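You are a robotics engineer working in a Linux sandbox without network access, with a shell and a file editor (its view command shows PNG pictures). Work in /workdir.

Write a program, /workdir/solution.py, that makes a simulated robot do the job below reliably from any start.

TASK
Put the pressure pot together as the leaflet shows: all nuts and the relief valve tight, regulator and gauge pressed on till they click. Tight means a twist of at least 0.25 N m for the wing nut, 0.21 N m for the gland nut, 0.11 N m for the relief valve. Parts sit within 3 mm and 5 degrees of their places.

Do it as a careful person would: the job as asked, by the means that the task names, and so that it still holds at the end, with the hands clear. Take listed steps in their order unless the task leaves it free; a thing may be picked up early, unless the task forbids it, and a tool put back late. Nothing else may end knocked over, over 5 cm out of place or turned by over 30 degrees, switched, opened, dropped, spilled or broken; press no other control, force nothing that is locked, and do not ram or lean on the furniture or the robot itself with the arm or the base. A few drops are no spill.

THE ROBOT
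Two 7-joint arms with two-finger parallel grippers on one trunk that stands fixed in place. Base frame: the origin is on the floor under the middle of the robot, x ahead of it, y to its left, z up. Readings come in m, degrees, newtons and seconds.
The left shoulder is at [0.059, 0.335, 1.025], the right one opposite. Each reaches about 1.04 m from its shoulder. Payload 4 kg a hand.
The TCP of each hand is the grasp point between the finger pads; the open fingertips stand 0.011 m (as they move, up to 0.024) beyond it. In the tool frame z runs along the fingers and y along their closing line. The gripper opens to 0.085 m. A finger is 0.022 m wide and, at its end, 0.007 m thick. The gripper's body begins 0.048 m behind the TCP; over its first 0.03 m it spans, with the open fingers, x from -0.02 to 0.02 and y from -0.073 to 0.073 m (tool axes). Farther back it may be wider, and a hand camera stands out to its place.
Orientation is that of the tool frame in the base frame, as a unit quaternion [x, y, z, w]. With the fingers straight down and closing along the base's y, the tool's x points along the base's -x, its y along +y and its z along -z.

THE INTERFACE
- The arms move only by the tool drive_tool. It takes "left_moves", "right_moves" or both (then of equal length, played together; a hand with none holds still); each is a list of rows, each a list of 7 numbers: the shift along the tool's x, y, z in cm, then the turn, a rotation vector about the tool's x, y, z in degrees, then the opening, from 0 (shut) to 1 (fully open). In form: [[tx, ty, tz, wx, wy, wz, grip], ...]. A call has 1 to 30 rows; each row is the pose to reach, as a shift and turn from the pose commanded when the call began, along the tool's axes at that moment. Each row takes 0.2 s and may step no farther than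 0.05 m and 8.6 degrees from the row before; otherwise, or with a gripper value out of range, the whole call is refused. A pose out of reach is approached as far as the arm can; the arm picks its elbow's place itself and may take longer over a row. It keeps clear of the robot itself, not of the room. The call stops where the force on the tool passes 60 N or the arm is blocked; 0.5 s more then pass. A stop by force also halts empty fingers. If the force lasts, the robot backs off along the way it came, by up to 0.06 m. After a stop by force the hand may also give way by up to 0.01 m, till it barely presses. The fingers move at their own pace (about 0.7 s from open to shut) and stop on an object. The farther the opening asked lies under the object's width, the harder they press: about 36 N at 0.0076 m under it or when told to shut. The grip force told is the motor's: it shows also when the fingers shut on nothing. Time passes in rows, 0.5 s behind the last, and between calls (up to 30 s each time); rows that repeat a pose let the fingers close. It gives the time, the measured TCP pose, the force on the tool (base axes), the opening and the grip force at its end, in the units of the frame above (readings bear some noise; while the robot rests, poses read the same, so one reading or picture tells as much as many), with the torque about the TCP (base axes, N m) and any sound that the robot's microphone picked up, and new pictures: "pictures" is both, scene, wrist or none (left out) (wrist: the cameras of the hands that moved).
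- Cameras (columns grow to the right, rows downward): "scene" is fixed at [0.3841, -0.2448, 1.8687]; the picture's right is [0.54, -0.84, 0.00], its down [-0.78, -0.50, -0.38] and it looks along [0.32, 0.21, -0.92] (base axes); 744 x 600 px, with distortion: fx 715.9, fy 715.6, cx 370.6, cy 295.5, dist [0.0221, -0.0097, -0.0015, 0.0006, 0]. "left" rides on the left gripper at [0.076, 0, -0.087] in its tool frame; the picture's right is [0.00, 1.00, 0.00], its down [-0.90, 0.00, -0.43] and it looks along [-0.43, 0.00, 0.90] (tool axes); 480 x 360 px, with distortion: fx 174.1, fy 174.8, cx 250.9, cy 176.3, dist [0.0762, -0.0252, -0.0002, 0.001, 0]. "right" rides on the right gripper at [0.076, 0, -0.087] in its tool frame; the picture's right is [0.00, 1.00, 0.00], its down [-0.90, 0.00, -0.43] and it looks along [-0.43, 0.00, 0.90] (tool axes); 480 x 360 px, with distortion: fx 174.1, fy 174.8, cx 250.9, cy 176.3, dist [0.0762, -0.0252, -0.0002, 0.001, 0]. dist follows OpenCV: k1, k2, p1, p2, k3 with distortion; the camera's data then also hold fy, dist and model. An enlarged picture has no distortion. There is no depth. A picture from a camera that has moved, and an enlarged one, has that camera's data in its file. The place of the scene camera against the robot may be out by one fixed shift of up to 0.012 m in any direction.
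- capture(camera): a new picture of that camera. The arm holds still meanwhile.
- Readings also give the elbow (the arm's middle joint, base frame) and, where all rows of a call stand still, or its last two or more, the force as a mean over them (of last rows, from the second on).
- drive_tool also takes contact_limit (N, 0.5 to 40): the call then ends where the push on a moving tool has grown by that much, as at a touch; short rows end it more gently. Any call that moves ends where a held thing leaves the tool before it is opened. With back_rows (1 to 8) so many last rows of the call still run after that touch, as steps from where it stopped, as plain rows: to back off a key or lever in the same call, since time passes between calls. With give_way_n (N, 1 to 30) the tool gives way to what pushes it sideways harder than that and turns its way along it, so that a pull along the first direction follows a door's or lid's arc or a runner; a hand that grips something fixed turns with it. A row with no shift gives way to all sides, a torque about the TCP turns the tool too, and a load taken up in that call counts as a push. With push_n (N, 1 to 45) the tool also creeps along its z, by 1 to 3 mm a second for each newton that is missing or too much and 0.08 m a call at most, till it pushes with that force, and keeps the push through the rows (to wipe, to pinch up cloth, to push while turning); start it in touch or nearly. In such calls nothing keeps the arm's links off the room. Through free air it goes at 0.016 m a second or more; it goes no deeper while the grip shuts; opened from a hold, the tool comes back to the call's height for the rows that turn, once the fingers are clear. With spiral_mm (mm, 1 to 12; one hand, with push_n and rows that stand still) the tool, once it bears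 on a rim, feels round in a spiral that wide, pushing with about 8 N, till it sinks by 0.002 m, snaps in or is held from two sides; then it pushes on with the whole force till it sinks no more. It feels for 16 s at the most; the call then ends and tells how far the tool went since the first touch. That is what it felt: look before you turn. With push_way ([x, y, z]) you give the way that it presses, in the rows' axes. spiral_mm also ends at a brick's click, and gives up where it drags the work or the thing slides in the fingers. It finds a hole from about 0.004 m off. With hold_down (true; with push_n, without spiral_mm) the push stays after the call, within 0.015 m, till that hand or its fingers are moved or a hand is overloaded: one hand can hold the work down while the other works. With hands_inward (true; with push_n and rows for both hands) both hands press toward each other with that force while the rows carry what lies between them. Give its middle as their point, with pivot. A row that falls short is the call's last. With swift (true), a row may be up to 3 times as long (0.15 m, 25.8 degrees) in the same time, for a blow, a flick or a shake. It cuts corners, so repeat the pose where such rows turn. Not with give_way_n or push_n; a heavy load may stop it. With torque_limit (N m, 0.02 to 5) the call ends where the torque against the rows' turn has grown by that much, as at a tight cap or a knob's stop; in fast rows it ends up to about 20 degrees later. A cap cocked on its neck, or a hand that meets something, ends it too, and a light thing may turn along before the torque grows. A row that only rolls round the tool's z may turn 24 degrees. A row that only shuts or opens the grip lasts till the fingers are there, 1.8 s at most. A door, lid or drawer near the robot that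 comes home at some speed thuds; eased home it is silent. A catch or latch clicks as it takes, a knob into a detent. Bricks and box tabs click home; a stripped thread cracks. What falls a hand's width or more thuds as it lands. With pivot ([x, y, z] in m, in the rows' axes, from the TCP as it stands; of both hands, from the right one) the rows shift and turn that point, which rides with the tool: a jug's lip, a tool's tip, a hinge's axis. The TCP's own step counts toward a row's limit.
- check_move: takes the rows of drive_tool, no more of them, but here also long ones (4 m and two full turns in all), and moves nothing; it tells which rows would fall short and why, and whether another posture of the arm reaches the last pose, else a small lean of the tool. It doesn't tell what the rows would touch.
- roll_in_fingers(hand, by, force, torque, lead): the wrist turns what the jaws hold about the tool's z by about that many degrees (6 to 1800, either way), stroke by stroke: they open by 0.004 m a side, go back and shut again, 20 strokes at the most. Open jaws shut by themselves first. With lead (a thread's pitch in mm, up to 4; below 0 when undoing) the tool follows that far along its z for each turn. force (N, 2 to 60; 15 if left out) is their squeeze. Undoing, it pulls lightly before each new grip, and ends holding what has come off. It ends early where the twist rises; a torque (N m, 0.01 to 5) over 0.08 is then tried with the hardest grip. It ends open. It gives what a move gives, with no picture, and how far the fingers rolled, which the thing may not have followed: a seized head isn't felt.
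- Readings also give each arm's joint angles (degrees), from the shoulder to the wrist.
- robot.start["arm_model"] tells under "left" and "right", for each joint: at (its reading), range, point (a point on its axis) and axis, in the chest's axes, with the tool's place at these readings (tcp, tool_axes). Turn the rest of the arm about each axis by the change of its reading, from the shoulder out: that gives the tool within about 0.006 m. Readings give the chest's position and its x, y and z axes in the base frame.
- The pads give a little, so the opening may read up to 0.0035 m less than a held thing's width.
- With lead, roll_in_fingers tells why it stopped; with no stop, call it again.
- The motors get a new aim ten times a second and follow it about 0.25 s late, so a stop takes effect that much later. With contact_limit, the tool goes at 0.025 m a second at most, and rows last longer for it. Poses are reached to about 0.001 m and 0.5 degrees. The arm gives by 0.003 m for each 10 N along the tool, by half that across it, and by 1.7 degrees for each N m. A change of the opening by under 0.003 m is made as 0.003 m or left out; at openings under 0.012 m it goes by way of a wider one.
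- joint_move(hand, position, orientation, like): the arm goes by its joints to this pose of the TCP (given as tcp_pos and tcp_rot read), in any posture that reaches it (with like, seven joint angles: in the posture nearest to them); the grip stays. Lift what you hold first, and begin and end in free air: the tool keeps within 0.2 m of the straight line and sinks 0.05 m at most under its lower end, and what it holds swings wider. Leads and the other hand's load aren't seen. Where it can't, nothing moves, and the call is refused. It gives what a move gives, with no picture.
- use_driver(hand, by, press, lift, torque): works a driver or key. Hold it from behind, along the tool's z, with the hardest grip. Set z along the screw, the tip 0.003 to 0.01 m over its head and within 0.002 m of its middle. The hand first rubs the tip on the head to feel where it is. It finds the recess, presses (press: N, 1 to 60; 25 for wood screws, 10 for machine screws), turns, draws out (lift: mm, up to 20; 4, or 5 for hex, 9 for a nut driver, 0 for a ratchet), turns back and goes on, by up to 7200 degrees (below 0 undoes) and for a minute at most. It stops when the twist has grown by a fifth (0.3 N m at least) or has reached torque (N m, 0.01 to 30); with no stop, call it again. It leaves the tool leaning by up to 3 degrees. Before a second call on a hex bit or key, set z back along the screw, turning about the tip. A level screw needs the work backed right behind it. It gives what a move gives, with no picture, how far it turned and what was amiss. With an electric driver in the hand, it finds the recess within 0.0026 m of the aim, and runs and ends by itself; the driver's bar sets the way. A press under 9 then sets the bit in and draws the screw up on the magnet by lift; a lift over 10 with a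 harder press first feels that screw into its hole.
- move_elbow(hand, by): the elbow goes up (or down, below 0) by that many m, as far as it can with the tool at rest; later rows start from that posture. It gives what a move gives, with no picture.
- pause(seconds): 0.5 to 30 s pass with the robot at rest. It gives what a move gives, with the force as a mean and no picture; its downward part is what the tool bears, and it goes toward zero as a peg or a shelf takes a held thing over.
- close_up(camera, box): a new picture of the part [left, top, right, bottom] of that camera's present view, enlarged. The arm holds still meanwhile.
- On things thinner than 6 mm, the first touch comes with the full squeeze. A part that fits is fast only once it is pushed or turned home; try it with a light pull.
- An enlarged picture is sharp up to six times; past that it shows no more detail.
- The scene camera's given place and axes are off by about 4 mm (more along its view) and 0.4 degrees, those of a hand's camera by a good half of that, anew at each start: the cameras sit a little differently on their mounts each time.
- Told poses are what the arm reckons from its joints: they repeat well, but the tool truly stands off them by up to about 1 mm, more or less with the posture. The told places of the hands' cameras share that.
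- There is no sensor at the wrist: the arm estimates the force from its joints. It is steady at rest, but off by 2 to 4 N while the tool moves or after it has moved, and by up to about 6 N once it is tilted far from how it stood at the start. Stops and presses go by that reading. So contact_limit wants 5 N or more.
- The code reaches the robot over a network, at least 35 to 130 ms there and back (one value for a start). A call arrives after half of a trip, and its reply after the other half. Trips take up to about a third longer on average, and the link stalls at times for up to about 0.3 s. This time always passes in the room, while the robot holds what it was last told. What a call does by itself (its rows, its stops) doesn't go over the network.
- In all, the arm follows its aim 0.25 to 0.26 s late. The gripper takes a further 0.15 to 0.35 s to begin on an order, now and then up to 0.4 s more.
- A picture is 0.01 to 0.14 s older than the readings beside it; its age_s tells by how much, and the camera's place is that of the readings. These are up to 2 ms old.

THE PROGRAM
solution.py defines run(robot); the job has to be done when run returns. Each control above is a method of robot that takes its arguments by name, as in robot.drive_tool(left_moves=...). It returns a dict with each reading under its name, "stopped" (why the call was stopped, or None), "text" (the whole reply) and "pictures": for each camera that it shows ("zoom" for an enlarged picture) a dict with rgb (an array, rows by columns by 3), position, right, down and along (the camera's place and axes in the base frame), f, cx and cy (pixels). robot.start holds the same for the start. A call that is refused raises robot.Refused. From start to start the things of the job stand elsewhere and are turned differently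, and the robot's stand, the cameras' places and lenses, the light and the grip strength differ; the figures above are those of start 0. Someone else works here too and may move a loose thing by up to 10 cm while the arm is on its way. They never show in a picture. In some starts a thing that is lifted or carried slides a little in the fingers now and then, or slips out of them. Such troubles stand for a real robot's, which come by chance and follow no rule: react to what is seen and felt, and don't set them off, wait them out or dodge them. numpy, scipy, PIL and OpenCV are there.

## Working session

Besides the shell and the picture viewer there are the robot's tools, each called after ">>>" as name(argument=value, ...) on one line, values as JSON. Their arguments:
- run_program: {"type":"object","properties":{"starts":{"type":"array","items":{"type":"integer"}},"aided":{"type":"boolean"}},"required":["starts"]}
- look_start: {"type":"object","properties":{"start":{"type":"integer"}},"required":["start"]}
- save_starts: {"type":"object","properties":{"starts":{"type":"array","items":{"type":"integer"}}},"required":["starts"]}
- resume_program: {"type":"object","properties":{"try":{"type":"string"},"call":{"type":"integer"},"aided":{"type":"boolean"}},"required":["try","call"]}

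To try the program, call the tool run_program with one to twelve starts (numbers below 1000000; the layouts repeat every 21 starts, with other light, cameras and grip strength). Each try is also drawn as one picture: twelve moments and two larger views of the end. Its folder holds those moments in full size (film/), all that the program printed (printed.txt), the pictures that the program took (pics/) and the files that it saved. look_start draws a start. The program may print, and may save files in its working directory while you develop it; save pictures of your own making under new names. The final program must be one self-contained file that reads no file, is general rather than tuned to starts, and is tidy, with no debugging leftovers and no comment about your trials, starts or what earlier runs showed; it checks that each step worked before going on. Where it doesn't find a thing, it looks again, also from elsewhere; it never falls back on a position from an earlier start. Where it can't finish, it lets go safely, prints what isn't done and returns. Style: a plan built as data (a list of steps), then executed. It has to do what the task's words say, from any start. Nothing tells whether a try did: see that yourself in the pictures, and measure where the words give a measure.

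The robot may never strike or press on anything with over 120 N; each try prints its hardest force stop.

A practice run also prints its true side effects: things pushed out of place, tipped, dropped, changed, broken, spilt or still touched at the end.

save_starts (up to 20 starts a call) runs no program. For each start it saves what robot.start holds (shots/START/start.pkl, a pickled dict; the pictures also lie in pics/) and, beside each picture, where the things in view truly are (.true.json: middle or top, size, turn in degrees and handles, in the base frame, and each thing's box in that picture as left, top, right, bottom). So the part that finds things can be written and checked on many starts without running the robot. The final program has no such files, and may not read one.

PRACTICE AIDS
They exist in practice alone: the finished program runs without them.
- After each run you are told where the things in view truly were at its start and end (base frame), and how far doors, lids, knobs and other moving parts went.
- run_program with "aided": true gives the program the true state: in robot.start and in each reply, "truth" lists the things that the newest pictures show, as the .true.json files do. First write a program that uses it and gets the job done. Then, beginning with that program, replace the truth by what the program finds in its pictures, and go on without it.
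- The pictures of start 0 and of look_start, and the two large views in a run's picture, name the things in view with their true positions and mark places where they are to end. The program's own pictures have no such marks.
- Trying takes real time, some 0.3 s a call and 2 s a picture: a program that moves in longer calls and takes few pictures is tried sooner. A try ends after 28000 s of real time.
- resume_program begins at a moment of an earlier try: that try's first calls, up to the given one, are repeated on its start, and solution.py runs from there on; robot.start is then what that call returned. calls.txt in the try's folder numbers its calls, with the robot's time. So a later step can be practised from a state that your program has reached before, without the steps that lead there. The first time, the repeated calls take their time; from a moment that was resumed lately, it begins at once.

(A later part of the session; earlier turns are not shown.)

>>> run_program(starts=[146,147,148,149,150,151,152,153,154,155,156,157], aided=true)

```text
start 146: the program ran to its end; ended at 740 s after 474 calls; force stops 0; side effects: none; picture: runs/038_start146/film.png
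truly, at the start (base frame, m): pressure pot middle [0.695, -0.003, 0.803], turned -82.0 degrees; pot liner middle [0.818, -0.215, 0.787], turned -93.0 degrees; lid gasket middle [0.817, -0.414, 0.754], turned -78.0 degrees; pot lid middle [0.762, 0.263, 0.757], turned -79.0 degrees; pick-up tube middle [0.585, 0.429, 0.824], turned -88.0 degrees; clamp washer middle [0.551, -0.207, 0.758], turned -88.0 degrees; clamp washer middle [0.554, -0.272, 0.758], turned -88.0 degrees; clamp washer middle [0.556, -0.337, 0.758], turned -88.0 degrees; wing nut middle [0.606, -0.205, 0.758], turned -88.0 degrees; wing nut middle [0.609, -0.27, 0.758], turned -88.0 degrees; wing nut middle [0.611, -0.335, 0.758], turned -88.0 degrees; gland nut middle [0.587, 0.366, 0.756], turned -88.0 degrees; relief valve middle [0.589, 0.314, 0.766], turned -88.0 degrees; air regulator middle [0.59, 0.265, 0.777], turned -88.0 degrees; air gauge middle [0.592, 0.199, 0.766], turned -88.0 degrees; fittings block middle [0.589, 0.309, 0.762], turned -88.0 degrees
truly, at the end (base frame, m): pressure pot middle [0.575, -0.017, 0.803], turned -82.0 degrees; pot liner middle [0.575, -0.017, 0.792], turned -55.0 degrees; lid gasket middle [0.575, -0.017, 0.842], turned -76.0 degrees; pot lid middle [0.768, 0.253, 0.757], turned 60.0 degrees; pick-up tube middle [0.585, 0.429, 0.824], turned -88.0 degrees; clamp washer middle [0.551, -0.207, 0.758], turned -88.0 degrees; clamp washer middle [0.554, -0.272, 0.758], turned -88.0 degrees; clamp washer middle [0.556, -0.337, 0.758], turned -88.0 degrees; wing nut middle [0.606, -0.205, 0.758], turned -88.0 degrees; wing nut middle [0.609, -0.27, 0.758], turned -88.0 degrees; wing nut middle [0.611, -0.335, 0.758], turned -88.0 degrees; gland nut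 middle [0.587, 0.366, 0.756], turned -88.0 degrees; relief valve middle [0.589, 0.314, 0.766], turned -88.0 degrees; air regulator middle [0.59, 0.265, 0.777], turned -88.0 degrees; air gauge middle [0.592, 0.199, 0.766], turned -88.0 degrees; fittings block middle [0.589, 0.309, 0.762], turned -88.0 degrees
trouble: the gasket slipped out of the fingers
trouble: the lid slipped out of the fingers
trouble: a move was refused: row 1 steps farther than a row can; nothing moved
trouble: a move was refused: row 1 steps farther than a row can; nothing moved
trouble: the pot isn't where it was
trouble: a move was refused: row 1 steps farther than a row can; nothing moved
trouble: a move was refused: row 1 steps farther than a row can; nothing moved
trouble: a move was refused: row 1 steps farther than a row can; nothing moved
trouble: a move was refused: row 1 steps farther than a row can; nothing moved
trouble: a move was refused: row 1 steps farther than a row can; nothing moved
trouble: a move was refused: row 1 steps farther than a row can; nothing moved

start 147: the program ran to its end; ended at 2453 s after 1296 calls; force stops 0; side effects: none; picture: runs/038_start147/film.png
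truly, at the start (base frame, m): pressure pot middle [0.706, -0.014, 0.803], turned -100.0 degrees; pot liner middle [0.755, -0.214, 0.787], turned -103.0 degrees; lid gasket middle [0.812, -0.411, 0.754], turned -69.0 degrees; pot lid middle [0.787, 0.264, 0.757], turned -114.0 degrees; pick-up tube middle [0.569, 0.38, 0.824], turned -90.0 degrees; clamp washer middle [0.554, -0.224, 0.758], turned -83.0 degrees; clamp washer middle [0.561, -0.289, 0.758], turned -83.0 degrees; clamp washer middle [0.568, -0.354, 0.758], turned -83.0 degrees; wing nut middle [0.608, -0.218, 0.758], turned -83.0 degrees; wing nut middle [0.616, -0.283, 0.758], turned -83.0 degrees; wing nut middle [0.623, -0.347, 0.758], turned -83.0 degrees; gland nut middle [0.569, 0.317, 0.756], turned -90.0 degrees; relief valve middle [0.569, 0.265, 0.766], turned -90.0 degrees; air regulator middle [0.568, 0.217, 0.777], turned -90.0 degrees; air gauge middle [0.568, 0.15, 0.766], turned -90.0 degrees; fittings block middle [0.569, 0.26, 0.762], turned -90.0 degrees
truly, at the end (base frame, m): pressure pot middle [0.581, -0.002, 0.803], turned -100.0 degrees; pot liner middle [0.581, -0.002, 0.792], turned -118.0 degrees; lid gasket middle [0.581, -0.002, 0.842], turned -115.0 degrees; pot lid middle [0.581, -0.003, 0.861], turned -100.0 degrees; pick-up tube middle [0.581, -0.003, 0.832], turned -97.0 degrees; clamp washer middle [0.664, -0.017, 0.852], turned -68.0 degrees; clamp washer middle [0.554, 0.076, 0.852], turned -132.0 degrees; clamp washer middle [0.528, -0.066, 0.852], turned 65.0 degrees; wing nut middle [0.613, -0.222, 0.756], turned -99.0 degrees; wing nut middle [0.663, -0.017, 0.871], turned -55.0 degrees; wing nut middle [0.553, 0.076, 0.871], turned -55.0 degrees;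 gland nut middle [0.581, -0.003, 0.882], turned -176.0 degrees; relief valve middle [0.536, 0.006, 0.882], turned 5.0 degrees; air regulator middle [0.613, 0.037, 0.887], turned -99.0 degrees; air gauge middle [0.764, 0.043, 0.758], turned -138.0 degrees; fittings block middle [0.568, 0.26, 0.762], turned -90.0 degrees
trouble: the washer slipped out of the fingers
trouble: the washer slipped out of the fingers
trouble: the wing nut isn't where it was
trouble: the wing nut slipped out of the fingers
trouble: can't find the wing nut
trouble: the tube slipped out of the fingers
trouble: the tube slipped out of the fingers
trouble: the gland nut slipped out of the fingers
trouble: the valve slipped out of the fingers
trouble: the valve had to be turned round first
trouble: the hand was stopped on its way
trouble: the gauge slipped out of the fingers
trouble: the gauge slipped out of the fingers
trouble: the gauge isn't where it was
trouble: the gauge isn't where it was
trouble: the gauge isn't where it was
trouble: the gauge isn't where it was
trouble: the gauge isn't where it was
trouble: the gauge isn't where it was
trouble: the gauge isn't where it was
trouble: the regulator slipped out of the fingers

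start 148: the program ran to its end; ended at 2787 s after 1591 calls; force stops 0; side effects: none; picture: runs/038_start148/film.png
truly, at the start (base frame, m): pressure pot middle [0.672, -0.01, 0.803], turned -75.0 degrees; pot liner middle [0.815, -0.222, 0.787], turned -91.0 degrees; lid gasket middle [0.789, -0.395, 0.754], turned -97.0 degrees; pot lid middle [0.779, 0.258, 0.757], turned -88.0 degrees; pick-up tube middle [0.626, 0.429, 0.824], turned -94.0 degrees; clamp washer middle [0.557, -0.217, 0.758], turned -80.0 degrees; clamp washer middle [0.569, -0.281, 0.758], turned -80.0 degrees; clamp washer middle [0.581, -0.345, 0.758], turned -80.0 degrees; wing nut middle [0.612, -0.207, 0.758], turned -80.0 degrees; wing nut middle [0.623, -0.271, 0.758], turned -80.0 degrees; wing nut middle [0.635, -0.335, 0.758], turned -80.0 degrees; gland nut middle [0.622, 0.366, 0.756], turned -94.0 degrees; relief valve middle [0.618, 0.314, 0.766], turned -94.0 degrees; air regulator middle [0.615, 0.266, 0.777], turned -94.0 degrees; air gauge middle [0.611, 0.199, 0.766], turned -94.0 degrees; fittings block middle [0.618, 0.309, 0.762], turned -94.0 degrees
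truly, at the end (base frame, m): pressure pot middle [0.575, -0.021, 0.803], turned -77.0 degrees; pot liner middle [0.575, -0.02, 0.792], turned -125.0 degrees; lid gasket middle [0.575, -0.021, 0.842], turned -85.0 degrees; pot lid middle [0.576, -0.022, 0.861], turned -77.0 degrees; pick-up tube middle [0.576, -0.021, 0.832], turned 147.0 degrees; clamp washer middle [0.647, -0.188, 0.742], turned -89.0 degrees; clamp washer middle [0.518, 0.039, 0.852], turned -61.0 degrees; clamp washer middle [0.551, -0.101, 0.852], turned -47.0 degrees; wing nut middle [0.656, -0.002, 0.871], turned 98.0 degrees; wing nut middle [0.666, -0.194, 0.747], turned -50.0 degrees; wing nut middle [0.551, -0.1, 0.871], turned -62.0 degrees; gland nut middle [0.57, -0.48, 0.748], turned -133.0 degrees; relief valve middle [0.531, -0.032, 0.882], turned -166.0 degrees; air regulator middle [0.589, 0.027, 0.887], turned -77.0 degrees; air gauge middle [0.608, -0.053, 0.877], turned -78.0 degrees; fittings block middle [0.618, 0.309, 0.762], turned -94.0 degrees
trouble: the liner slipped out of the fingers
trouble: the washer slipped out of the fingers
trouble: the washer slipped out of the fingers
trouble: the fingers didn't close on the washer
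trouble: the fingers met something beside the washer
trouble: the fingers met something beside the washer
trouble: the fingers met something beside the washer
trouble: the fingers met something beside the washer
trouble: the fingers met something beside the washer
trouble: the fingers met something beside the washer
trouble: the fingers met something beside the washer
trouble: the washer slipped out of the fingers
trouble: the fingers met something beside the washer
trouble: the wing nut slipped out of the fingers
trouble: the hand was stopped on its way
trouble: the wing nut slipped out of the fingers
trouble: the wing nut slipped out of the fingers
trouble: can't find the wing nut
trouble: the tube slipped out of the fingers
trouble: the gland nut slipped out of the fingers
trouble: the gland nut doesn't go on
trouble: the gland nut doesn't go on
trouble: the gland nut doesn't go on
trouble: the valve slipped out of the fingers
trouble: the gauge slipped out of the fingers
trouble: the regulator slipped out of the fingers
trouble: the regulator slid in the fingers

start 149: the program ran to its end; ended at 3013 s after 1465 calls; force stops 0; side effects: none; picture: runs/038_start149/film.png
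truly, at the start (base frame, m): pressure pot middle [0.684, -0.013, 0.803], turned -80.0 degrees; pot liner middle [0.776, -0.209, 0.787], turned -93.0 degrees; lid gasket middle [0.811, -0.389, 0.754], turned -100.0 degrees; pot lid middle [0.774, 0.227, 0.757], turned -79.0 degrees; pick-up tube middle [0.598, 0.385, 0.824], turned -104.0 degrees; clamp washer middle [0.555, -0.216, 0.758], turned -98.0 degrees; clamp washer middle [0.546, -0.281, 0.758], turned -98.0 degrees; clamp washer middle [0.537, -0.345, 0.758], turned -98.0 degrees; wing nut middle [0.609, -0.224, 0.758], turned -98.0 degrees; wing nut middle [0.6, -0.288, 0.758], turned -98.0 degrees; wing nut middle [0.591, -0.353, 0.758], turned -98.0 degrees; gland nut middle [0.583, 0.324, 0.756], turned -104.0 degrees; relief valve middle [0.571, 0.274, 0.766], turned -104.0 degrees; air regulator middle [0.559, 0.226, 0.777], turned -104.0 degrees; air gauge middle [0.543, 0.162, 0.766], turned -104.0 degrees; fittings block middle [0.569, 0.269, 0.762], turned -104.0 degrees
truly, at the end (base frame, m): pressure pot middle [0.554, -0.118, 0.803], turned -78.0 degrees; pot liner middle [0.554, -0.119, 0.792], turned -7.0 degrees; lid gasket middle [0.554, -0.117, 0.842], turned -114.0 degrees; pot lid middle [0.555, -0.119, 0.861], turned -78.0 degrees; pick-up tube middle [0.556, -0.119, 0.832], turned -161.0 degrees; clamp washer middle [0.636, -0.101, 0.852], turned -84.0 degrees; clamp washer middle [0.5, -0.056, 0.852], turned 89.0 degrees; clamp washer middle [0.529, -0.197, 0.852], turned -73.0 degrees; wing nut middle [0.636, -0.101, 0.871], turned -65.0 degrees; wing nut middle [0.499, -0.056, 0.871], turned 133.0 degrees; wing nut middle [0.662, -0.19, 0.748], turned -73.0 degrees;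 gland nut middle [0.555, -0.119, 0.882], turned 88.0 degrees; relief valve middle [0.51, -0.128, 0.882], turned -69.0 degrees; air regulator middle [0.658, -0.017, 0.752], turned 20.0 degrees; air gauge middle [0.586, -0.151, 0.877], turned -79.0 degrees; fittings block middle [0.569, 0.269, 0.762], turned -104.0 degrees
trouble: the washer slipped out of the fingers
trouble: the fingers didn't close on the washer
trouble: the washer slipped out of the fingers
trouble: the washer slipped out of the fingers
trouble: the washer slid in the fingers
trouble: the washer slipped out of the fingers
trouble: the washer slipped out of the fingers
trouble: the wing nut slipped out of the fingers
trouble: the wing nut slipped out of the fingers
trouble: can't find the wing nut
trouble: the tube slipped out of the fingers
trouble: the valve slipped out of the fingers
trouble: the gauge slipped out of the fingers
trouble: the gauge slid in the fingers
trouble: the hand was stopped on its way
trouble: the gauge slipped out of the fingers
trouble: the gauge slipped out of the fingers
trouble: the regulator slipped out of the fingers
trouble: there is no room to take the regulator
trouble: there is no room to take the regulator
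trouble: there is no room to take the regulator
trouble: there is no room to take the regulator
trouble: there is no room to take the regulator
trouble: there is no room to take the regulator
trouble: there is no room to take the regulator
trouble: there is no room to take the regulator
trouble: there is no room to take the regulator

start 150: the program ran to its end; ended at 1967 s after 979 calls; force stops 0; side effects: none; picture: runs/038_start150/film.png
truly, at the start (base frame, m): pressure pot middle [0.68, 0.002, 0.803], turned -86.0 degrees; pot liner middle [0.784, -0.181, 0.787], turned -91.0 degrees; lid gasket middle [0.773, -0.396, 0.754], turned -89.0 degrees; pot lid middle [0.773, 0.281, 0.757], turned -106.0 degrees; pick-up tube middle [0.587, 0.424, 0.824], turned -93.0 degrees; clamp washer middle [0.581, -0.189, 0.758], turned -85.0 degrees; clamp washer middle [0.587, -0.254, 0.758], turned -85.0 degrees; clamp washer middle [0.592, -0.319, 0.758], turned -85.0 degrees; wing nut middle [0.636, -0.185, 0.758], turned -85.0 degrees; wing nut middle [0.642, -0.249, 0.758], turned -85.0 degrees; wing nut middle [0.647, -0.314, 0.758], turned -85.0 degrees; gland nut middle [0.584, 0.361, 0.756], turned -93.0 degrees; relief valve middle [0.581, 0.309, 0.766], turned -93.0 degrees; air regulator middle [0.579, 0.261, 0.777], turned -93.0 degrees; air gauge middle [0.575, 0.194, 0.766], turned -93.0 degrees; nut board middle [0.615, -0.252, 0.748], turned -85.0 degrees
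truly, at the end (base frame, m): pressure pot middle [0.556, -0.118, 0.803], turned -81.0 degrees; pot liner middle [0.556, -0.117, 0.792], turned -85.0 degrees; lid gasket middle [0.557, -0.118, 0.842], turned -22.0 degrees; pot lid middle [0.556, -0.119, 0.861], turned -81.0 degrees; pick-up tube middle [0.556, -0.119, 0.832], turned 91.0 degrees; clamp washer middle [0.638, -0.106, 0.852], turned -54.0 degrees; clamp washer middle [0.504, -0.054, 0.852], turned -67.0 degrees; clamp washer middle [0.526, -0.196, 0.852], turned -59.0 degrees; wing nut middle [0.638, -0.106, 0.871], turned 115.0 degrees; wing nut middle [0.504, -0.053, 0.871], turned -51.0 degrees; wing nut middle [0.526, -0.195, 0.871], turned -66.0 degrees; gland nut middle [0.556, -0.119, 0.882], turned 96.0 degrees; relief valve middle [0.51, -0.126, 0.882], turned -106.0 degrees; air regulator middle [0.573, -0.071, 0.887], turned -80.0 degrees; air gauge middle [0.765, 0.014, 0.758], turned -59.0 degrees; fittings block middle [0.581, 0.304, 0.762], turned -93.0 degrees
trouble: the lid slipped out of the fingers
trouble: the washer slipped out of the fingers
trouble: the wing nut slipped out of the fingers
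trouble: the tube slipped out of the fingers
trouble: the valve slipped out of the fingers
trouble: the gauge slipped out of the fingers
trouble: the gauge isn't where it was
trouble: can't find the gauge
trouble: the regulator slipped out of the fingers

start 151: the program ran to its end; ended at 2241 s after 1161 calls; force stops 0; side effects: none; picture: runs/038_start151/film.png
truly, at the start (base frame, m): pressure pot middle [0.679, -0.015, 0.803], turned -84.0 degrees; pot liner middle [0.783, -0.222, 0.787], turned -90.0 degrees; lid gasket middle [0.793, -0.406, 0.754], turned -92.0 degrees; pot lid middle [0.768, 0.297, 0.757], turned -83.0 degrees; pick-up tube middle [0.542, 0.419, 0.824], turned -81.0 degrees; clamp washer middle [0.587, -0.198, 0.758], turned -91.0 degrees; clamp washer middle [0.586, -0.263, 0.758], turned -91.0 degrees; clamp washer middle [0.586, -0.328, 0.758], turned -91.0 degrees; wing nut middle [0.642, -0.198, 0.758], turned -91.0 degrees; wing nut middle [0.641, -0.263, 0.758], turned -91.0 degrees; wing nut middle [0.641, -0.328, 0.758], turned -91.0 degrees; gland nut middle [0.552, 0.357, 0.756], turned -81.0 degrees; relief valve middle [0.56, 0.306, 0.766], turned -81.0 degrees; air regulator middle [0.567, 0.258, 0.777], turned -81.0 degrees; air gauge middle [0.577, 0.192, 0.766], turned -81.0 degrees; fittings block middle [0.56, 0.301, 0.762], turned -81.0 degrees
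truly, at the end (base frame, m): pressure pot middle [0.575, -0.013, 0.803], turned -84.0 degrees; pot liner middle [0.575, -0.012, 0.792], turned -13.0 degrees; lid gasket middle [0.574, -0.013, 0.842], turned -86.0 degrees; pot lid middle [0.574, -0.013, 0.861], turned -84.0 degrees; pick-up tube middle [0.574, -0.013, 0.832], turned -157.0 degrees; clamp washer middle [0.657, -0.006, 0.852], turned 74.0 degrees; clamp washer middle [0.526, 0.055, 0.852], turned -70.0 degrees; clamp washer middle [0.54, -0.089, 0.852], turned -55.0 degrees; wing nut middle [0.657, -0.005, 0.871], turned 126.0 degrees; wing nut middle [0.526, 0.054, 0.871], turned -54.0 degrees; wing nut middle [0.54, -0.089, 0.871], turned 111.0 degrees; gland nut middle [0.574, -0.013, 0.882], turned 103.0 degrees; relief valve middle [0.528, -0.017, 0.882], turned -133.0 degrees; air regulator middle [0.716, 0.197, 0.757], turned 80.0 degrees; air gauge middle [0.702, 0.166, 0.758], turned 44.0 degrees; fittings block middle [0.56, 0.301, 0.762], turned -81.0 degrees
trouble: the lid slipped out of the fingers
trouble: the washer slipped out of the fingers
trouble: the washer slipped out of the fingers
trouble: the washer slipped out of the fingers
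trouble: the wing nut slipped out of the fingers
trouble: the tube slipped out of the fingers
trouble: the gland nut slipped out of the fingers
trouble: the valve slipped out of the fingers
trouble: the valve had to be turned round first
trouble: the gauge slipped out of the fingers
trouble: can't find the gauge
trouble: can't find the gauge
trouble: the regulator slipped out of the fingers
trouble: the regulator can't be made out in the fingers
trouble: the regulator can't be made out in the fingers
trouble: the regulator can't be made out in the fingers
trouble: the regulator can't be made out in the fingers
trouble: the regulator can't be made out in the fingers
trouble: the regulator can't be made out in the fingers
trouble: the regulator can't be made out in the fingers
trouble: the regulator can't be made out in the fingers
trouble: the regulator can't be made out in the fingers

start 152: the program ran to its end; ended at 3147 s after 1344 calls; force stops 0; side effects: pp tube on the floor; picture: runs/038_start152/film.png
truly, at the start (base frame, m): pressure pot middle [0.672, -0.011, 0.803], turned -89.0 degrees; pot liner middle [0.763, -0.197, 0.787], turned -95.0 degrees; lid gasket middle [0.779, -0.389, 0.754], turned -94.0 degrees; pot lid middle [0.826, 0.274, 0.757], turned -88.0 degrees; pick-up tube middle [0.637, 0.436, 0.824], turned -98.0 degrees; clamp washer middle [0.58, -0.198, 0.758], turned -94.0 degrees; clamp washer middle [0.576, -0.263, 0.758], turned -94.0 degrees; clamp washer middle [0.571, -0.328, 0.758], turned -94.0 degrees; wing nut middle [0.635, -0.202, 0.758], turned -94.0 degrees; wing nut middle [0.631, -0.267, 0.758], turned -94.0 degrees; wing nut middle [0.626, -0.332, 0.758], turned -94.0 degrees; gland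 nut middle [0.628, 0.373, 0.756], turned -98.0 degrees; relief valve middle [0.621, 0.322, 0.766], turned -98.0 degrees; air regulator middle [0.614, 0.274, 0.777], turned -98.0 degrees; air gauge middle [0.604, 0.208, 0.766], turned -98.0 degrees; nut board middle [0.604, -0.265, 0.748], turned -94.0 degrees
truly, at the end (base frame, m): pressure pot middle [0.575, -0.021, 0.803], turned -88.0 degrees; pot liner middle [0.575, -0.022, 0.792], turned -1.0 degrees; lid gasket middle [0.575, -0.022, 0.842], turned -10.0 degrees; pot lid middle [0.576, -0.022, 0.861], turned -89.0 degrees; pick-up tube middle [0.413, 0.109, 0.007], turned 70.0 degrees; clamp washer middle [0.658, -0.019, 0.852], turned -74.0 degrees; clamp washer middle [0.532, 0.05, 0.852], turned -62.0 degrees; clamp washer middle [0.536, -0.094, 0.852], turned -64.0 degrees; wing nut middle [0.658, -0.019, 0.871], turned -60.0 degrees; wing nut middle [0.532, 0.049, 0.871], turned 137.0 degrees; wing nut middle [0.536, -0.094, 0.871], turned -58.0 degrees; gland nut middle [0.576, -0.022, 0.882], turned -140.0 degrees; relief valve middle [0.53, -0.023, 0.882], turned -103.0 degrees; air regulator middle [0.598, 0.023, 0.887], turned -86.0 degrees; air gauge middle [0.602, -0.107, 0.867], turned -166.0 degrees; fittings block middle [0.62, 0.318, 0.762], turned -98.0 degrees
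trouble: the gasket slipped out of the fingers
trouble: the lid slipped out of the fingers
trouble: the wing nut slipped out of the fingers
trouble: the wing nut slipped out of the fingers
trouble: the tube slipped out of the fingers
trouble: the tube isn't where it was
trouble: can't find the tube
trouble: can't find the tube
trouble: can't find the tube
trouble: the gland nut slipped out of the fingers
trouble: the valve slipped out of the fingers
trouble: the gauge slipped out of the fingers
trouble: the gauge isn't where it was
trouble: the gauge isn't where it was
trouble: the gauge isn't where it was
trouble: the gauge isn't where it was
trouble: the gauge isn't where it was
trouble: the gauge doesn't click
trouble: the regulator isn't where it was
trouble: the regulator slipped out of the fingers

start 153: the program ran to its end; ended at 3539 s after 1429 calls; force stops 0; side effects: pp tube on the floor; picture: runs/038_start153/film.png
truly, at the start (base frame, m): pressure pot middle [0.692, -0.007, 0.803], turned -92.0 degrees; pot liner middle [0.755, -0.208, 0.787], turned -79.0 degrees; lid gasket middle [0.768, -0.389, 0.754], turned -99.0 degrees; pot lid middle [0.775, 0.247, 0.757], turned -69.0 degrees; pick-up tube middle [0.564, 0.419, 0.824], turned -82.0 degrees; clamp washer middle [0.527, -0.22, 0.758], turned -84.0 degrees; clamp washer middle [0.534, -0.284, 0.758], turned -84.0 degrees; clamp washer middle [0.54, -0.349, 0.758], turned -84.0 degrees; wing nut middle [0.582, -0.214, 0.758], turned -84.0 degrees; wing nut middle [0.588, -0.279, 0.758], turned -84.0 degrees; wing nut middle [0.595, -0.344, 0.758], turned -84.0 degrees; gland nut middle [0.573, 0.357, 0.756], turned -82.0 degrees; relief valve middle [0.58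, 0.305, 0.766], turned -82.0 degrees; air regulator middle [0.587, 0.257, 0.777], turned -82.0 degrees; air gauge middle [0.597, 0.191, 0.766], turned -82.0 degrees; fittings block middle [0.581, 0.3, 0.762], turned -82.0 degrees
truly, at the end (base frame, m): pressure pot middle [0.566, -0.121, 0.803], turned -92.0 degrees; pot liner middle [0.567, -0.122, 0.792], turned -5.0 degrees; lid gasket middle [0.566, -0.12, 0.842], turned -30.0 degrees; pot lid middle [0.566, -0.122, 0.861], turned -92.0 degrees; pick-up tube middle [0.315, 0.424, 0.007], turned -67.0 degrees; clamp washer middle [0.649, -0.124, 0.852], turned -77.0 degrees; clamp washer middle [0.527, -0.048, 0.852], turned -37.0 degrees; clamp washer middle [0.523, -0.192, 0.852], turned -31.0 degrees; wing nut middle [0.623, -0.179, 0.748], turned -20.0 degrees; wing nut middle [0.527, -0.048, 0.871], turned 135.0 degrees; wing nut middle [0.523, -0.192, 0.871], turned -61.0 degrees; gland nut middle [0.566, -0.122, 0.882], turned 104.0 degrees; relief valve middle [0.52, -0.121, 0.882], turned 178.0 degrees; air regulator middle [0.591, -0.078, 0.887], turned -91.0 degrees; air gauge middle [0.589, -0.16, 0.877], turned -93.0 degrees; fittings block middle [0.581, 0.3, 0.762], turned -82.0 degrees
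trouble: the gasket slipped out of the fingers
trouble: the lid slipped out of the fingers
trouble: the washer slipped out of the fingers
trouble: the washer isn't where it was
trouble: the washer slipped out of the fingers
trouble: the wing nut slipped out of the fingers
trouble: there is no room to take the wing nut
trouble: there is no room to take the wing nut
trouble: can't find the wing nut
trouble: the tube slipped out of the fingers
trouble: can't find the tube
trouble: can't find the tube
trouble: can't find the tube
trouble: can't find the tube
trouble: the gland nut slipped out of the fingers
trouble: the valve slipped out of the fingers
trouble: the gauge slipped out of the fingers
trouble: the gauge slipped out of the fingers
trouble: the hand was stopped on its way
trouble: the gauge slipped out of the fingers

start 154: the program ran to its end; ended at 3449 s after 1676 calls; force stops 2, the hardest at 78 N; side effects: none; picture: runs/038_start154/film.png
truly, at the start (base frame, m): pressure pot middle [0.755, 0.026, 0.803], turned -98.0 degrees; pot liner middle [0.746, -0.209, 0.787], turned -91.0 degrees; lid gasket middle [0.766, -0.397, 0.754], turned -107.0 degrees; pot lid middle [0.78, 0.272, 0.757], turned -95.0 degrees; pick-up tube middle [0.613, 0.431, 0.824], turned -97.0 degrees; clamp washer middle [0.552, -0.163, 0.758], turned -99.0 degrees; clamp washer middle [0.542, -0.228, 0.758], turned -99.0 degrees; clamp washer middle [0.531, -0.292, 0.758], turned -99.0 degrees; wing nut middle [0.607, -0.172, 0.758], turned -99.0 degrees; wing nut middle [0.596, -0.237, 0.758], turned -99.0 degrees; wing nut middle [0.585, -0.301, 0.758], turned -99.0 degrees; gland nut middle [0.605, 0.369, 0.756], turned -97.0 degrees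; relief valve middle [0.598, 0.317, 0.766], turned -97.0 degrees; air regulator middle [0.592, 0.269, 0.777], turned -97.0 degrees; air gauge middle [0.583, 0.203, 0.766], turned -97.0 degrees; nut board middle [0.569, -0.232, 0.748], turned -99.0 degrees
truly, at the end (base frame, m): pressure pot middle [0.571, -0.002, 0.803], turned -97.0 degrees; pot liner middle [0.571, -0.003, 0.792], turned -36.0 degrees; lid gasket middle [0.571, -0.002, 0.842], turned -54.0 degrees; pot lid middle [0.572, -0.001, 0.861], turned -97.0 degrees; pick-up tube middle [0.504, 0.417, 0.824], turned -63.0 degrees; clamp washer middle [0.654, -0.012, 0.852], turned -119.0 degrees; clamp washer middle [0.547, 0.021, 0.852], turned -82.0 degrees; clamp washer middle [0.521, -0.067, 0.852], turned -36.0 degrees; wing nut middle [0.653, -0.012, 0.871], turned -67.0 degrees; wing nut middle [0.539, 0.075, 0.871], turned 128.0 degrees; wing nut middle [0.521, -0.068, 0.871], turned -53.0 degrees; gland nut middle [0.722, 0.199, 0.748], turned 18.0 degrees; relief valve middle [0.616, 0.075, 0.868], turned -131.0 degrees; air regulator middle [0.686, 0.044, 0.752], turned 176.0 degrees; air gauge middle [0.777, 0.151, 0.758], turned -103.0 degrees; fittings block middle [0.538, 0.302, 0.762], turned -74.0 degrees
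trouble: the washer slipped out of the fingers
trouble: the washer slipped out of the fingers
trouble: the washer slipped out of the fingers
trouble: the fingers met something beside the washer
trouble: the fingers met something beside the washer
trouble: the fingers met something beside the washer
trouble: the fingers met something beside the washer
trouble: the fingers met something beside the washer
trouble: the fingers met something beside the washer
trouble: the washer slipped out of the fingers
trouble: the wing nut slipped out of the fingers
trouble: the wing nut slipped out of the fingers
trouble: the gland nut slipped out of the fingers
trouble: the gland nut isn't where it was
trouble: the hand was stopped on its way
trouble: the hand was stopped on its way
trouble: the closed pot isn't where it was
trouble: a move was refused: row 1 steps farther than a row can; nothing moved
trouble: the closed pot isn't where it was
trouble: a move was refused: row 1 steps farther than a row can; nothing moved
trouble: the closed pot isn't where it was
trouble: a move was refused: row 1 steps farther than a row can; nothing moved
trouble: the valve isn't where it was
trouble: the gauge slipped out of the fingers
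trouble: can't find the gauge
trouble: can't find the gauge
trouble: the regulator isn't where it was
trouble: the regulator had to be turned round first
trouble: the regulator slipped out of the fingers
trouble: the closed pot isn't where it was
trouble: a move was refused: row 1 steps farther than a row can; nothing moved
trouble: the regulator isn't where it was
trouble: the closed pot isn't where it was
trouble: a move was refused: row 1 steps farther than a row can; nothing moved
trouble: the regulator isn't where it was
trouble: the regulator isn't where it was

start 155: the program ran to its end; ended at 1857 s after 971 calls; force stops 0; side effects: pp relief on the floor; picture: runs/038_start155/film.png
truly, at the start (base frame, m): pressure pot middle [0.743, -0.023, 0.803], turned -87.0 degrees; pot liner middle [0.768, -0.204, 0.787], turned -87.0 degrees; lid gasket middle [0.787, -0.411, 0.754], turned -67.0 degrees; pot lid middle [0.747, 0.299, 0.757], turned -93.0 degrees; pick-up tube middle [0.579, 0.296, 0.824], turned -92.0 degrees; clamp washer middle [0.527, -0.168, 0.758], turned -88.0 degrees; clamp washer middle [0.529, -0.233, 0.758], turned -88.0 degrees; clamp washer middle [0.531, -0.298, 0.758], turned -88.0 degrees; wing nut middle [0.582, -0.166, 0.758], turned -88.0 degrees; wing nut middle [0.584, -0.231, 0.758], turned -88.0 degrees; wing nut middle [0.586, -0.296, 0.758], turned -88.0 degrees; gland nut middle [0.576, 0.233, 0.756], turned -92.0 degrees; relief valve middle [0.574, 0.181, 0.766], turned -92.0 degrees; air regulator middle [0.572, 0.132, 0.777], turned -92.0 degrees; air gauge middle [0.569, 0.066, 0.766], turned -92.0 degrees; nut board middle [0.557, -0.232, 0.748], turned -88.0 degrees
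truly, at the end (base frame, m): pressure pot middle [0.657, -0.117, 0.803], turned -90.0 degrees; pot liner middle [0.656, -0.117, 0.792], turned -14.0 degrees; lid gasket middle [0.656, -0.118, 0.842], turned -7.0 degrees; pot lid middle [0.658, -0.118, 0.861], turned -90.0 degrees; pick-up tube middle [0.658, -0.118, 0.832], turned -145.0 degrees; clamp washer middle [0.74, -0.118, 0.852], turned -98.0 degrees; clamp washer middle [0.616, -0.045, 0.852], turned -16.0 degrees; clamp washer middle [0.615, -0.189, 0.852], turned -74.0 degrees; wing nut middle [0.74, -0.118, 0.871], turned 104.0 degrees; wing nut middle [0.616, -0.045, 0.871], turned 121.0 degrees; wing nut middle [0.615, -0.189, 0.871], turned 105.0 degrees; gland nut middle [0.658, -0.118, 0.882], turned -111.0 degrees; relief valve middle [0.283, -0.217, 0.01], turned -71.0 degrees; air regulator middle [0.682, -0.074, 0.887], turned -89.0 degrees; air gauge middle [0.681, -0.156, 0.877], turned -91.0 degrees; nut board middle [0.564, -0.267, 0.748], turned -102.0 degrees
trouble: the washer slipped out of the fingers
trouble: the washer slipped out of the fingers
trouble: the tube slipped out of the fingers
trouble: the gland nut slipped out of the fingers
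trouble: the valve slipped out of the fingers
trouble: can't find the valve
trouble: the gauge slipped out of the fingers

start 156: the program ran to its end; ended at 1765 s after 1084 calls; force stops 0; side effects: none; picture: runs/038_start156/film.png
truly, at the start (base frame, m): pressure pot middle [0.694, -0.022, 0.803], turned -97.0 degrees; pot liner middle [0.809, -0.222, 0.787], turned -91.0 degrees; lid gasket middle [0.773, -0.397, 0.754], turned -96.0 degrees; pot lid middle [0.77, 0.244, 0.757], turned -91.0 degrees; pick-up tube middle [0.569, 0.377, 0.824], turned -87.0 degrees; clamp washer middle [0.579, -0.189, 0.758], turned -102.0 degrees; clamp washer middle [0.566, -0.253, 0.758], turned -102.0 degrees; clamp washer middle [0.553, -0.316, 0.758], turned -102.0 degrees; wing nut middle [0.633, -0.2, 0.758], turned -102.0 degrees; wing nut middle [0.62, -0.264, 0.758], turned -102.0 degrees; wing nut middle [0.607, -0.327, 0.758], turned -102.0 degrees; gland nut middle [0.573, 0.314, 0.756], turned -87.0 degrees; relief valve middle [0.576, 0.262, 0.766], turned -87.0 degrees; air regulator middle [0.578, 0.214, 0.777], turned -87.0 degrees; air gauge middle [0.582, 0.148, 0.766], turned -87.0 degrees; nut board middle [0.593, -0.258, 0.748], turned -102.0 degrees
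truly, at the end (base frame, m): pressure pot middle [0.576, -0.002, 0.803], turned -96.0 degrees; pot liner middle [0.575, -0.001, 0.792], turned -98.0 degrees; lid gasket middle [0.575, -0.002, 0.842], turned -87.0 degrees; pot lid middle [0.576, -0.002, 0.861], turned -96.0 degrees; pick-up tube middle [0.576, -0.002, 0.832], turned 71.0 degrees; clamp washer middle [0.659, -0.01, 0.852], turned 55.0 degrees; clamp washer middle [0.543, 0.074, 0.852], turned -97.0 degrees; clamp washer middle [0.527, -0.068, 0.852], turned -82.0 degrees; wing nut middle [0.658, -0.01, 0.871], turned 115.0 degrees; wing nut middle [0.542, 0.074, 0.871], turned -51.0 degrees; wing nut middle [0.527, -0.069, 0.871], turned 115.0 degrees; gland nut middle [0.576, -0.002, 0.882], turned 98.0 degrees; relief valve middle [0.531, 0.003, 0.882], turned -98.0 degrees; air regulator middle [0.605, 0.04, 0.887], turned -95.0 degrees; air gauge middle [0.596, -0.042, 0.877], turned -97.0 degrees; fittings block middle [0.576, 0.257, 0.762], turned -87.0 degrees
trouble: the washer slipped out of the fingers
trouble: the fingers didn't close on the washer
trouble: the washer slipped out of the fingers
trouble: the wing nut slipped out of the fingers
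trouble: the wing nut slid in the fingers
trouble: the wing nut slipped out of the fingers
trouble: the wing nut slid in the fingers
trouble: the wing nut slid in the fingers
trouble: the wing nut slid in the fingers
trouble: the wing nut slipped out of the fingers
trouble: the wing nut slipped out of the fingers
trouble: the tube slipped out of the fingers
trouble: the gland nut slipped out of the fingers
trouble: the valve slipped out of the fingers
trouble: the gauge slipped out of the fingers
trouble: the regulator slipped out of the fingers
trouble: the regulator slipped out of the fingers
trouble: the regulator slipped out of the fingers
trouble: the regulator had to be turned round first

start 157: the program ran to its end; ended at 1520 s after 851 calls; force stops 0; side effects: none; picture: runs/038_start157/film.png
truly, at the start (base frame, m): pressure pot middle [0.753, 0.031, 0.803], turned -83.0 degrees; pot liner middle [0.754, -0.217, 0.787], turned -90.0 degrees; lid gasket middle [0.797, -0.394, 0.754], turned -94.0 degrees; pot lid middle [0.763, 0.289, 0.757], turned -91.0 degrees; pick-up tube middle [0.546, 0.333, 0.824], turned -91.0 degrees; clamp washer middle [0.577, -0.196, 0.758], turned -88.0 degrees; clamp washer middle [0.58, -0.261, 0.758], turned -88.0 degrees; clamp washer middle [0.582, -0.326, 0.758], turned -88.0 degrees; wing nut middle [0.632, -0.194, 0.758], turned -88.0 degrees; wing nut middle [0.635, -0.259, 0.758], turned -88.0 degrees; wing nut middle [0.637, -0.324, 0.758], turned -88.0 degrees; gland nut middle [0.544, 0.27, 0.756], turned -91.0 degrees; relief valve middle [0.543, 0.218, 0.766], turned -91.0 degrees; air regulator middle [0.542, 0.169, 0.777], turned -91.0 degrees; air gauge middle [0.54,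 0.103, 0.766], turned -91.0 degrees; fittings block middle [0.543, 0.213, 0.762], turned -91.0 degrees
truly, at the end (base frame, m): pressure pot middle [0.657, -0.105, 0.803], turned -87.0 degrees; pot liner middle [0.658, -0.106, 0.792], turned -29.0 degrees; lid gasket middle [0.657, -0.105, 0.842], turned -15.0 degrees; pot lid middle [0.658, -0.105, 0.861], turned -87.0 degrees; pick-up tube middle [0.658, -0.106, 0.832], turned -134.0 degrees; clamp washer middle [0.741, -0.1, 0.852], turned -65.0 degrees; clamp washer middle [0.612, -0.036, 0.852], turned -72.0 degrees; clamp washer middle [0.621, -0.179, 0.852], turned -66.0 degrees; wing nut middle [0.74, -0.1, 0.871], turned 109.0 degrees; wing nut middle [0.612, -0.035, 0.871], turned 123.0 degrees; wing nut middle [0.62, -0.179, 0.871], turned -71.0 degrees; gland nut middle [0.658, -0.105, 0.882], turned -143.0 degrees; relief valve middle [0.612, -0.108, 0.882], turned -70.0 degrees; air regulator middle [0.68, -0.059, 0.887], turned -87.0 degrees; air gauge middle [0.684, -0.142, 0.877], turned -88.0 degrees; fittings block middle [0.543, 0.213, 0.762], turned -91.0 degrees
trouble: the gasket slipped out of the fingers
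trouble: the tube slipped out of the fingers
trouble: the gland nut slipped out of the fingers
trouble: the valve slipped out of the fingers
trouble: the valve slipped out of the fingers
trouble: the gauge slipped out of the fingers
trouble: the regulator slipped out of the fingers
```

```bash
cd /workdir; for r in runs/038_*; do echo "$r $(grep -c '^DROP [a-z ]* row' $r/log.txt) drops: $(grep -A1 'RESULT.*FAIL' $r/log.txt | grep -v '^--' | grep -v '^>' | grep -v '^  #' | cut -c8-70 | tr '\n' ';')"; done; grep -B8 -m1 "refused" runs/038_start146/log.txt | cut -c1-330;  grep -B5 -m1 "refused" runs/038_start154/log.txt | cut -c1-330
```

```text
runs/038_start146 2 drops: 2 lid FAIL a move was refused: row 1 steps farther than a row c;
runs/038_start147 7 drops: 8 wing nut FAIL too many calls 301 calls 1306s Traceback (most ;"solution.py", line 2156, in run;12 gauge FAIL the gauge isn't where it was 237 calls 987s ;
runs/038_start148 10 drops: 3 washer FAIL the fingers met something beside the washer 218 c;7 wing nut FAIL too many calls 301 calls 1230s Traceback (most ;"solution.py", line 2156, in run;10 gland nut FAIL too many calls 303 calls 453s Traceback (most;"solution.py", line 2156, in run;
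runs/038_start149 8 drops: 8 wing nut FAIL too many calls 301 calls 1347s Traceback (most ;"solution.py", line 2156, in run;13 regulator FAIL there is no room to take the regulator 200 ca;
runs/038_start150 7 drops: 12 gauge FAIL too many calls 301 calls 1969s Traceback (most re;"solution.py", line 2156, in run;
runs/038_start151 8 drops: 12 gauge FAIL too many calls 301 calls 1955s Traceback (most re;"solution.py", line 2156, in run;13 regulator FAIL the regulator can't be made out in the finger;
runs/038_start152 9 drops: 9 tube FAIL too many calls 304 calls 3401s Traceback (most rece;"solution.py", line 2156, in run;12 gauge FAIL too many calls 314 calls 551s Traceback (most rec;"solution.py", line 2156, in run;
runs/038_start153 8 drops: 6 wing nut FAIL too many calls 302 calls 1284s Traceback (most ;"solution.py", line 2156, in run;9 tube FAIL too many calls 302 calls 2673s Traceback (most rece;"solution.py", line 2156, in run;
runs/038_start154 7 drops: 4 washer FAIL too many calls 301 calls 1655s Traceback (most re;"solution.py", line 2156, in run;9 tube FAIL row 1 steps farther than a row can; nothing moved 1;"solution.py", line 2156, in run;10 gland nut FAIL a move was refused: row 1 steps farther than ;12 gauge FAIL too many calls 302 calls 1376s Traceback (most re;"solution.py", line 2156, in run;13 regulator FAIL the regulator isn't where it was 299 calls 44;
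runs/038_start155 6 drops: 11 valve FAIL too many calls 303 calls 1841s Traceback (most re;"solution.py", line 2156, in run;
runs/038_start156 9 drops: 
runs/038_start157 6 drops: 
  #214 t376 l n2 con=7 (563.0 4.0 914.0) yaw128.2 ln10.4 F 0 0 -5 Mz -0.04 gap26.0/38 q78,-21 left hand out of reach, approached as far as the arm can: row 1 (row 1: joint 1 at its end (1 is at the shoulder); short by 0.02 m and 0.0 degrees)
  #215 t376 l n1  (564.2 5.7 942.9) yaw128.7 ln10.7 F -1 -1 -5 Mz 0.07 gap26.0/38 q76,-18 left hand out of reach, approached as far as the arm can: row 1 (row 1: joint 1 at its end (1 is at the shoulder); short by 0.009 m and 1.0 degrees)
  #216 t377 l n1  (563.7 6.3 951.5) yaw128.7 ln10.9 F -1 0 -4 Mz -0.02 gap26.0/38 q75,-18 
  tries 0.92
  fit52 check_load lid (566.4 3.7 916.9) yaw 8.9 tilt 1.0 q0.92 d+0.1+0.0+0.0 TRUE+0.6-1.7-1.9 y+0 t1
  #219 t380 l n5  (564.9 4.8 947.0) yaw128.7 ln10.8 F -1 -1 -4 Mz -0.08 gap26.0/38 q75,-18 left hand out of reach, approached as far as the arm can: row 2 (row 2: joint 1 at its end (1 is at the shoulder); short by 0.011 m and 1.0 degrees)
  #221 t382 l n5  (567.9 4.9 942.3) yaw128.7 ln10.8 F -2 -1 -4 Mz 0.03 gap26.0/38 q75,-18 left hand out of reach, approached as far as the arm can: row 2 (row 2: joint 1 at its end (1 is at the shoulder); short by 0.012 m and 1.0 degrees)
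  #223 t384 l n2 con=7 (568.5 2.6 929.6) yaw129.1 ln11.0 F -1 -1 -6 Mz 0.00 gap26.0/38 q76,-20 left hand out of reach, approached as far as the arm can: row 1 (row 1: joint 1 at its end (1 is at the shoulder); short by 0.022 m and 1.0 degrees)
!! trouble: a move was refused: row 1 steps farther than a row can; nothing moved
    r = getattr(s.r, name)(**k); s.n += 1; s.note(r); s.last = list(r['pictures'].values())[0] if r.get('pictures') else None
    return self._answer()
           ~~~~~~~~~~~~^^
```

```bash
cd /workdir; awk '/DROP lid/{f=1} f' runs/038_start146/log.txt | head -75 | cut -c1-175 | sed 's/hand out of reach, approached as far as the arm can//'
```

```text
DROP lid row 1 (750.7 181.8 784.5) yaw 9.5 tilt 0.2
  #177 t287 l n2  (747.8 181.4 858.9) yaw174.1 ln10.1 F -0 -1 -0 Mz 0.01 gap36.7/0 q53,-35 
  #178 t288 l n1  (746.7 180.5 858.3) yaw174.1 ln10.1 F -0 -2 1 Mz 0.04 gap0.0/30 q53,-36 
!! trouble: the lid slipped out of the fingers
> recover
> search
  #179 t290 l n7  (618.7 181.9 1009.0) yaw179.8 ln25.7 F 0 -0 1 Mz 0.04 gap85.3/0 q93,-68 
  cands lid 0.84 (759 254 756) t0; lid 0.52 (759 254 757) t1; lid 0.11 (720 250 800) t21;
> examine lid 
  #182 t305 l n7  (757.3 254.9 901.6) yaw173.7 ln0.4 F -2 -1 0 Mz 0.12 gap85.3/0 q22,-12 
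  #185 t307 l n14  (757.7 256.3 902.6) yaw166.1 ln0.3 F -1 -1 2 Mz 0.06 gap85.3/0 q22,-3 left : row 3 (row 3: joint 1 at its
  #188 t312 l n15  (757.1 255.4 901.1) yaw-96.5 ln0.5 F 1 -2 2 Mz -0.04 gap85.3/0 q23,-102 
  made out lid q0.69 (758.5 254.7 740.9) yaw 10.6 tilt 0.0 TRUE+1.5-0.7-0.6 t0
  fit44 make_out lid (758.5 254.7 740.9) yaw 10.6 tilt 0.0 q0.69 d+0.0+0.0+0.0 TRUE+1.5-0.7-0.9 y+0 t0
> pick lid
  #191 t348 l n20  (757.8 256.8 833.6) yaw130.8 ln9.5 F -0 -0 2 Mz 0.07 gap35.7/0 q49,19 
  scan 0.99
  fit45 locate lid (759.4 255.6 739.8) yaw 10.5 tilt 0.0 q0.94 d+0.9-0.7-1.1 TRUE+0.6-1.6+0.2 y+1 t0
  #194 t353 l n1  (758.3 257.6 806.7) yaw130.7 ln9.4 F 0 -1 0 Mz -0.17 gap35.7/0 q50,18 
  scan 0.99
  fit46 locate lid (759.3 255.5 739.8) yaw 10.5 tilt 0.0 q0.96 d-0.1-0.0+0.1 TRUE+0.7-1.5+0.2 y+1 t0
  fit47 settle lid (759.3 255.5 739.8) yaw 10.5 tilt 0.0 q0.95 d+0.1+0.0-0.0 TRUE+0.7-1.5+0.2 y+1 t0
  fit48 settle lid (759.3 255.5 739.9) yaw 10.5 tilt 0.0 q0.96 d-0.1-0.0-0.1 TRUE+0.7-1.5+0.1 y+1 t0
  #197 t356 l n1 con=7 (757.6 258.2 774.0) yaw130.8 ln9.5 F -0 -1 1 Mz 0.10 gap35.7/0 q52,18 
  #198 t358 l n1  (757.6 257.9 774.4) yaw130.3 ln10.0 F -1 -1 1 Mz 0.19 gap26.0/38 q52,18 
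  tries 0.95 0.95 0.95
  fit49 check_load lid (759.9 255.8 739.8) yaw 10.5 tilt 0.1 q0.95 d+0.5+0.3+0.0 TRUE+0.1-1.8+0.2 y+0 t0
  #201 t360 l n2  (757.8 258.0 789.2) yaw130.4 ln9.8 F -0 -0 -6 Mz -0.14 gap26.0/37 q51,18 
> line_up left lid
> carry left 
  #202 t361 l n2  (757.3 257.6 818.9) yaw130.3 ln9.8 F -2 -1 -5 Mz -0.01 gap26.0/38 q50,19 
  #203 t363 l n7  (741.5 126.2 818.4) yaw128.2 ln10.1 F 0 -1 -6 Mz 0.09 gap26.0/38 q49,11 
  #204 t365 l n6  (742.2 127.5 912.1) yaw128.2 ln10.1 F -1 -1 -7 Mz -0.06 gap26.0/38 q40,16 left : row 5 (row 5: joint 1 at 
  #206 t369 l n10  (536.5 32.1 928.2) yaw128.1 ln10.1 F 0 -1 -5 Mz -0.12 gap26.0/37 q85,-25 
  tries 0.93
  fit50 check_load lid (539.1 30.2 893.3) yaw 8.4 tilt 0.2 q0.93 d+0.1+0.1+0.0 TRUE+0.9-2.2-0.3 y+1 t0
  fit51 check_pot pot (574.7 -14.8 740.1) yaw 8.1 tilt 0.0 q0.98 d+0.1-0.1-0.1 TRUE+0.3-2.2-0.1 y-0 t0
  #210 t372 l n5  (560.1 3.9 917.0) yaw128.2 ln10.1 F -1 -0 -6 Mz -0.08 gap26.0/38 q78,-22 left : row 4 (row 4: joint 1 at i
  #212 t374 l n2  (562.0 3.6 916.6) yaw128.2 ln10.1 F -0 -1 -5 Mz -0.06 gap26.0/38 q78,-21 left : row 1 (row 1: joint 1 at i
  #214 t376 l n2 con=7 (563.0 4.0 914.0) yaw128.2 ln10.4 F 0 0 -5 Mz -0.04 gap26.0/38 q78,-21 left : row 1 (row 1: joint 1 a
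  #215 t376 l n1  (564.2 5.7 942.9) yaw128.7 ln10.7 F -1 -1 -5 Mz 0.07 gap26.0/38 q76,-18 left : row 1 (row 1: joint 1 at it
  #216 t377 l n1  (563.7 6.3 951.5) yaw128.7 ln10.9 F -1 0 -4 Mz -0.02 gap26.0/38 q75,-18 
  tries 0.92
  fit52 check_load lid (566.4 3.7 916.9) yaw 8.9 tilt 1.0 q0.92 d+0.1+0.0+0.0 TRUE+0.6-1.7-1.9 y+0 t1
  #219 t380 l n5  (564.9 4.8 947.0) yaw128.7 ln10.8 F -1 -1 -4 Mz -0.08 gap26.0/38 q75,-18 left : row 2 (row 2: joint 1 at i
  #221 t382 l n5  (567.9 4.9 942.3) yaw128.7 ln10.8 F -2 -1 -4 Mz 0.03 gap26.0/38 q75,-18 left : row 2 (row 2: joint 1 at it
  #223 t384 l n2 con=7 (568.5 2.6 929.6) yaw129.1 ln11.0 F -1 -1 -6 Mz 0.00 gap26.0/38 q76,-20 left : row 1 (row 1: joint 1 
!! trouble: a move was refused: row 1 steps farther than a row can; nothing moved
> recover
> put_back left
  #224 t385 l n2  (569.7 4.4 947.7) yaw129.1 ln11.1 F -1 -1 -5 Mz 0.01 gap26.0/37 q75,-19 left : row 1 (row 1: joint 1 at it
  #226 t389 l n10  (755.7 255.6 925.7) yaw179.8 ln9.8 F -1 -2 -5 Mz 0.03 gap26.0/38 q47,-30 
  #228 t391 l n5  (756.5 255.6 819.0) yaw179.8 ln9.8 F 0 -0 -4 Mz 0.05 gap26.0/38 q56,-35 
  #229 t392 l n1  (756.9 254.9 811.0) yaw179.7 ln10.0 F 0 -1 -5 Mz -0.04 gap26.0/38 q57,-36 
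  #230 t393 l n1  (756.3 254.9 800.8) yaw179.7 ln10.0 F 0 -1 -6 Mz -0.07 gap26.0/38 q57,-36 
  #231 t395 l n1 con=7 (756.4 254.8 774.2) yaw179.7 ln10.1 F -0 -1 -4 Mz 0.00 gap26.0/38 q58,-37 STOP-force row 1 
  #232 t396 l n1  (756.7 254.8 774.5) yaw179.7 ln10.1 F 0 0 -0 Mz -0.06 gap37.6/0 q58,-37 
  #233 t397 l n1  (750.7 255.1 804.3) yaw179.7 ln10.1 F 0 -0 1 Mz 0.01 gap37.6/0 q59,-37 
  #234 t399 l n5  (751.6 254.5 911.6) yaw179.7 ln10.1 F 0 -0 -0 Mz -0.04 gap37.6/0 q51,-32 
  #235 t402 l n11  (584.4 29.4 968.5) yaw150.3 ln10.1 F -1 -1 1 Mz -0.24 gap84.8/0 q72,-39 left : row 9 (row 9: joint 1 at i
  scan 0.97
  fit53 locate pot (574.1 -14.7 739.6) yaw 8.0 tilt 0.0 q0.97 d-0.5+0.0-0.5 TRUE+0.9-2.3+0.4 y+0 t0
  fit54 sight pot (574.2 -14.7 740.0) yaw 8.0 tilt 0.0 q0.96 d+0.0+0.1+0.0 TRUE+0.8-2.3+0.0 y+0 t0
> search
> pick lid
  #238 t409 l n11  (756.4 254.4 911.0) yaw-149.9 ln10.1 F -0 -2 1 Mz -0.01 gap35.9/0 q45,-61 
  #239 t410 l n2  (756.7 254.2 834.4) yaw-150.0 ln10.3 F 0 -1 2 Mz 0.02 gap35.9/0 q52,-66 
  scan 0.99
  fit55 locate lid (759.6 254.2 740.0) yaw 59.9 tilt 0.0 q0.91 d+0.4+0.2-0.0 TRUE+1.4-0.2+0.0 y+0 t0
  #242 t414 l n1  (757.0 253.3 807.7) yaw-150.0 ln10.3 F -1 0 1 Mz -0.03 gap35.9/0 q53,-67 
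  scan 0.99
  fit56 locate lid (759.6 254.3 739.8) yaw 59.9 tilt 0.0 q0.93 d-0.1+0.1-0.2 TRUE+1.4-0.3+0.2 y+0 t0
  fit57 settle lid (759.6 254.2 739.9) yaw 59.9 tilt 0.0 q0.91 d+0.0-0.1+0.1 TRUE+1.4-0.2+0.1 y+0 t0
  fit58 settle lid (759.5 254.3 739.9) yaw 59.9 tilt 0.0 q0.93 d-0.0+0.1-0.1 TRUE+1.5-0.3+0.1 y+0 t0
  #245 t418 l n1 con=7 (757.1 253.1 773.3) yaw-149.9 ln10.2 F 0 -1 2 Mz 0.02 gap35.9/0 q54,-69 
```

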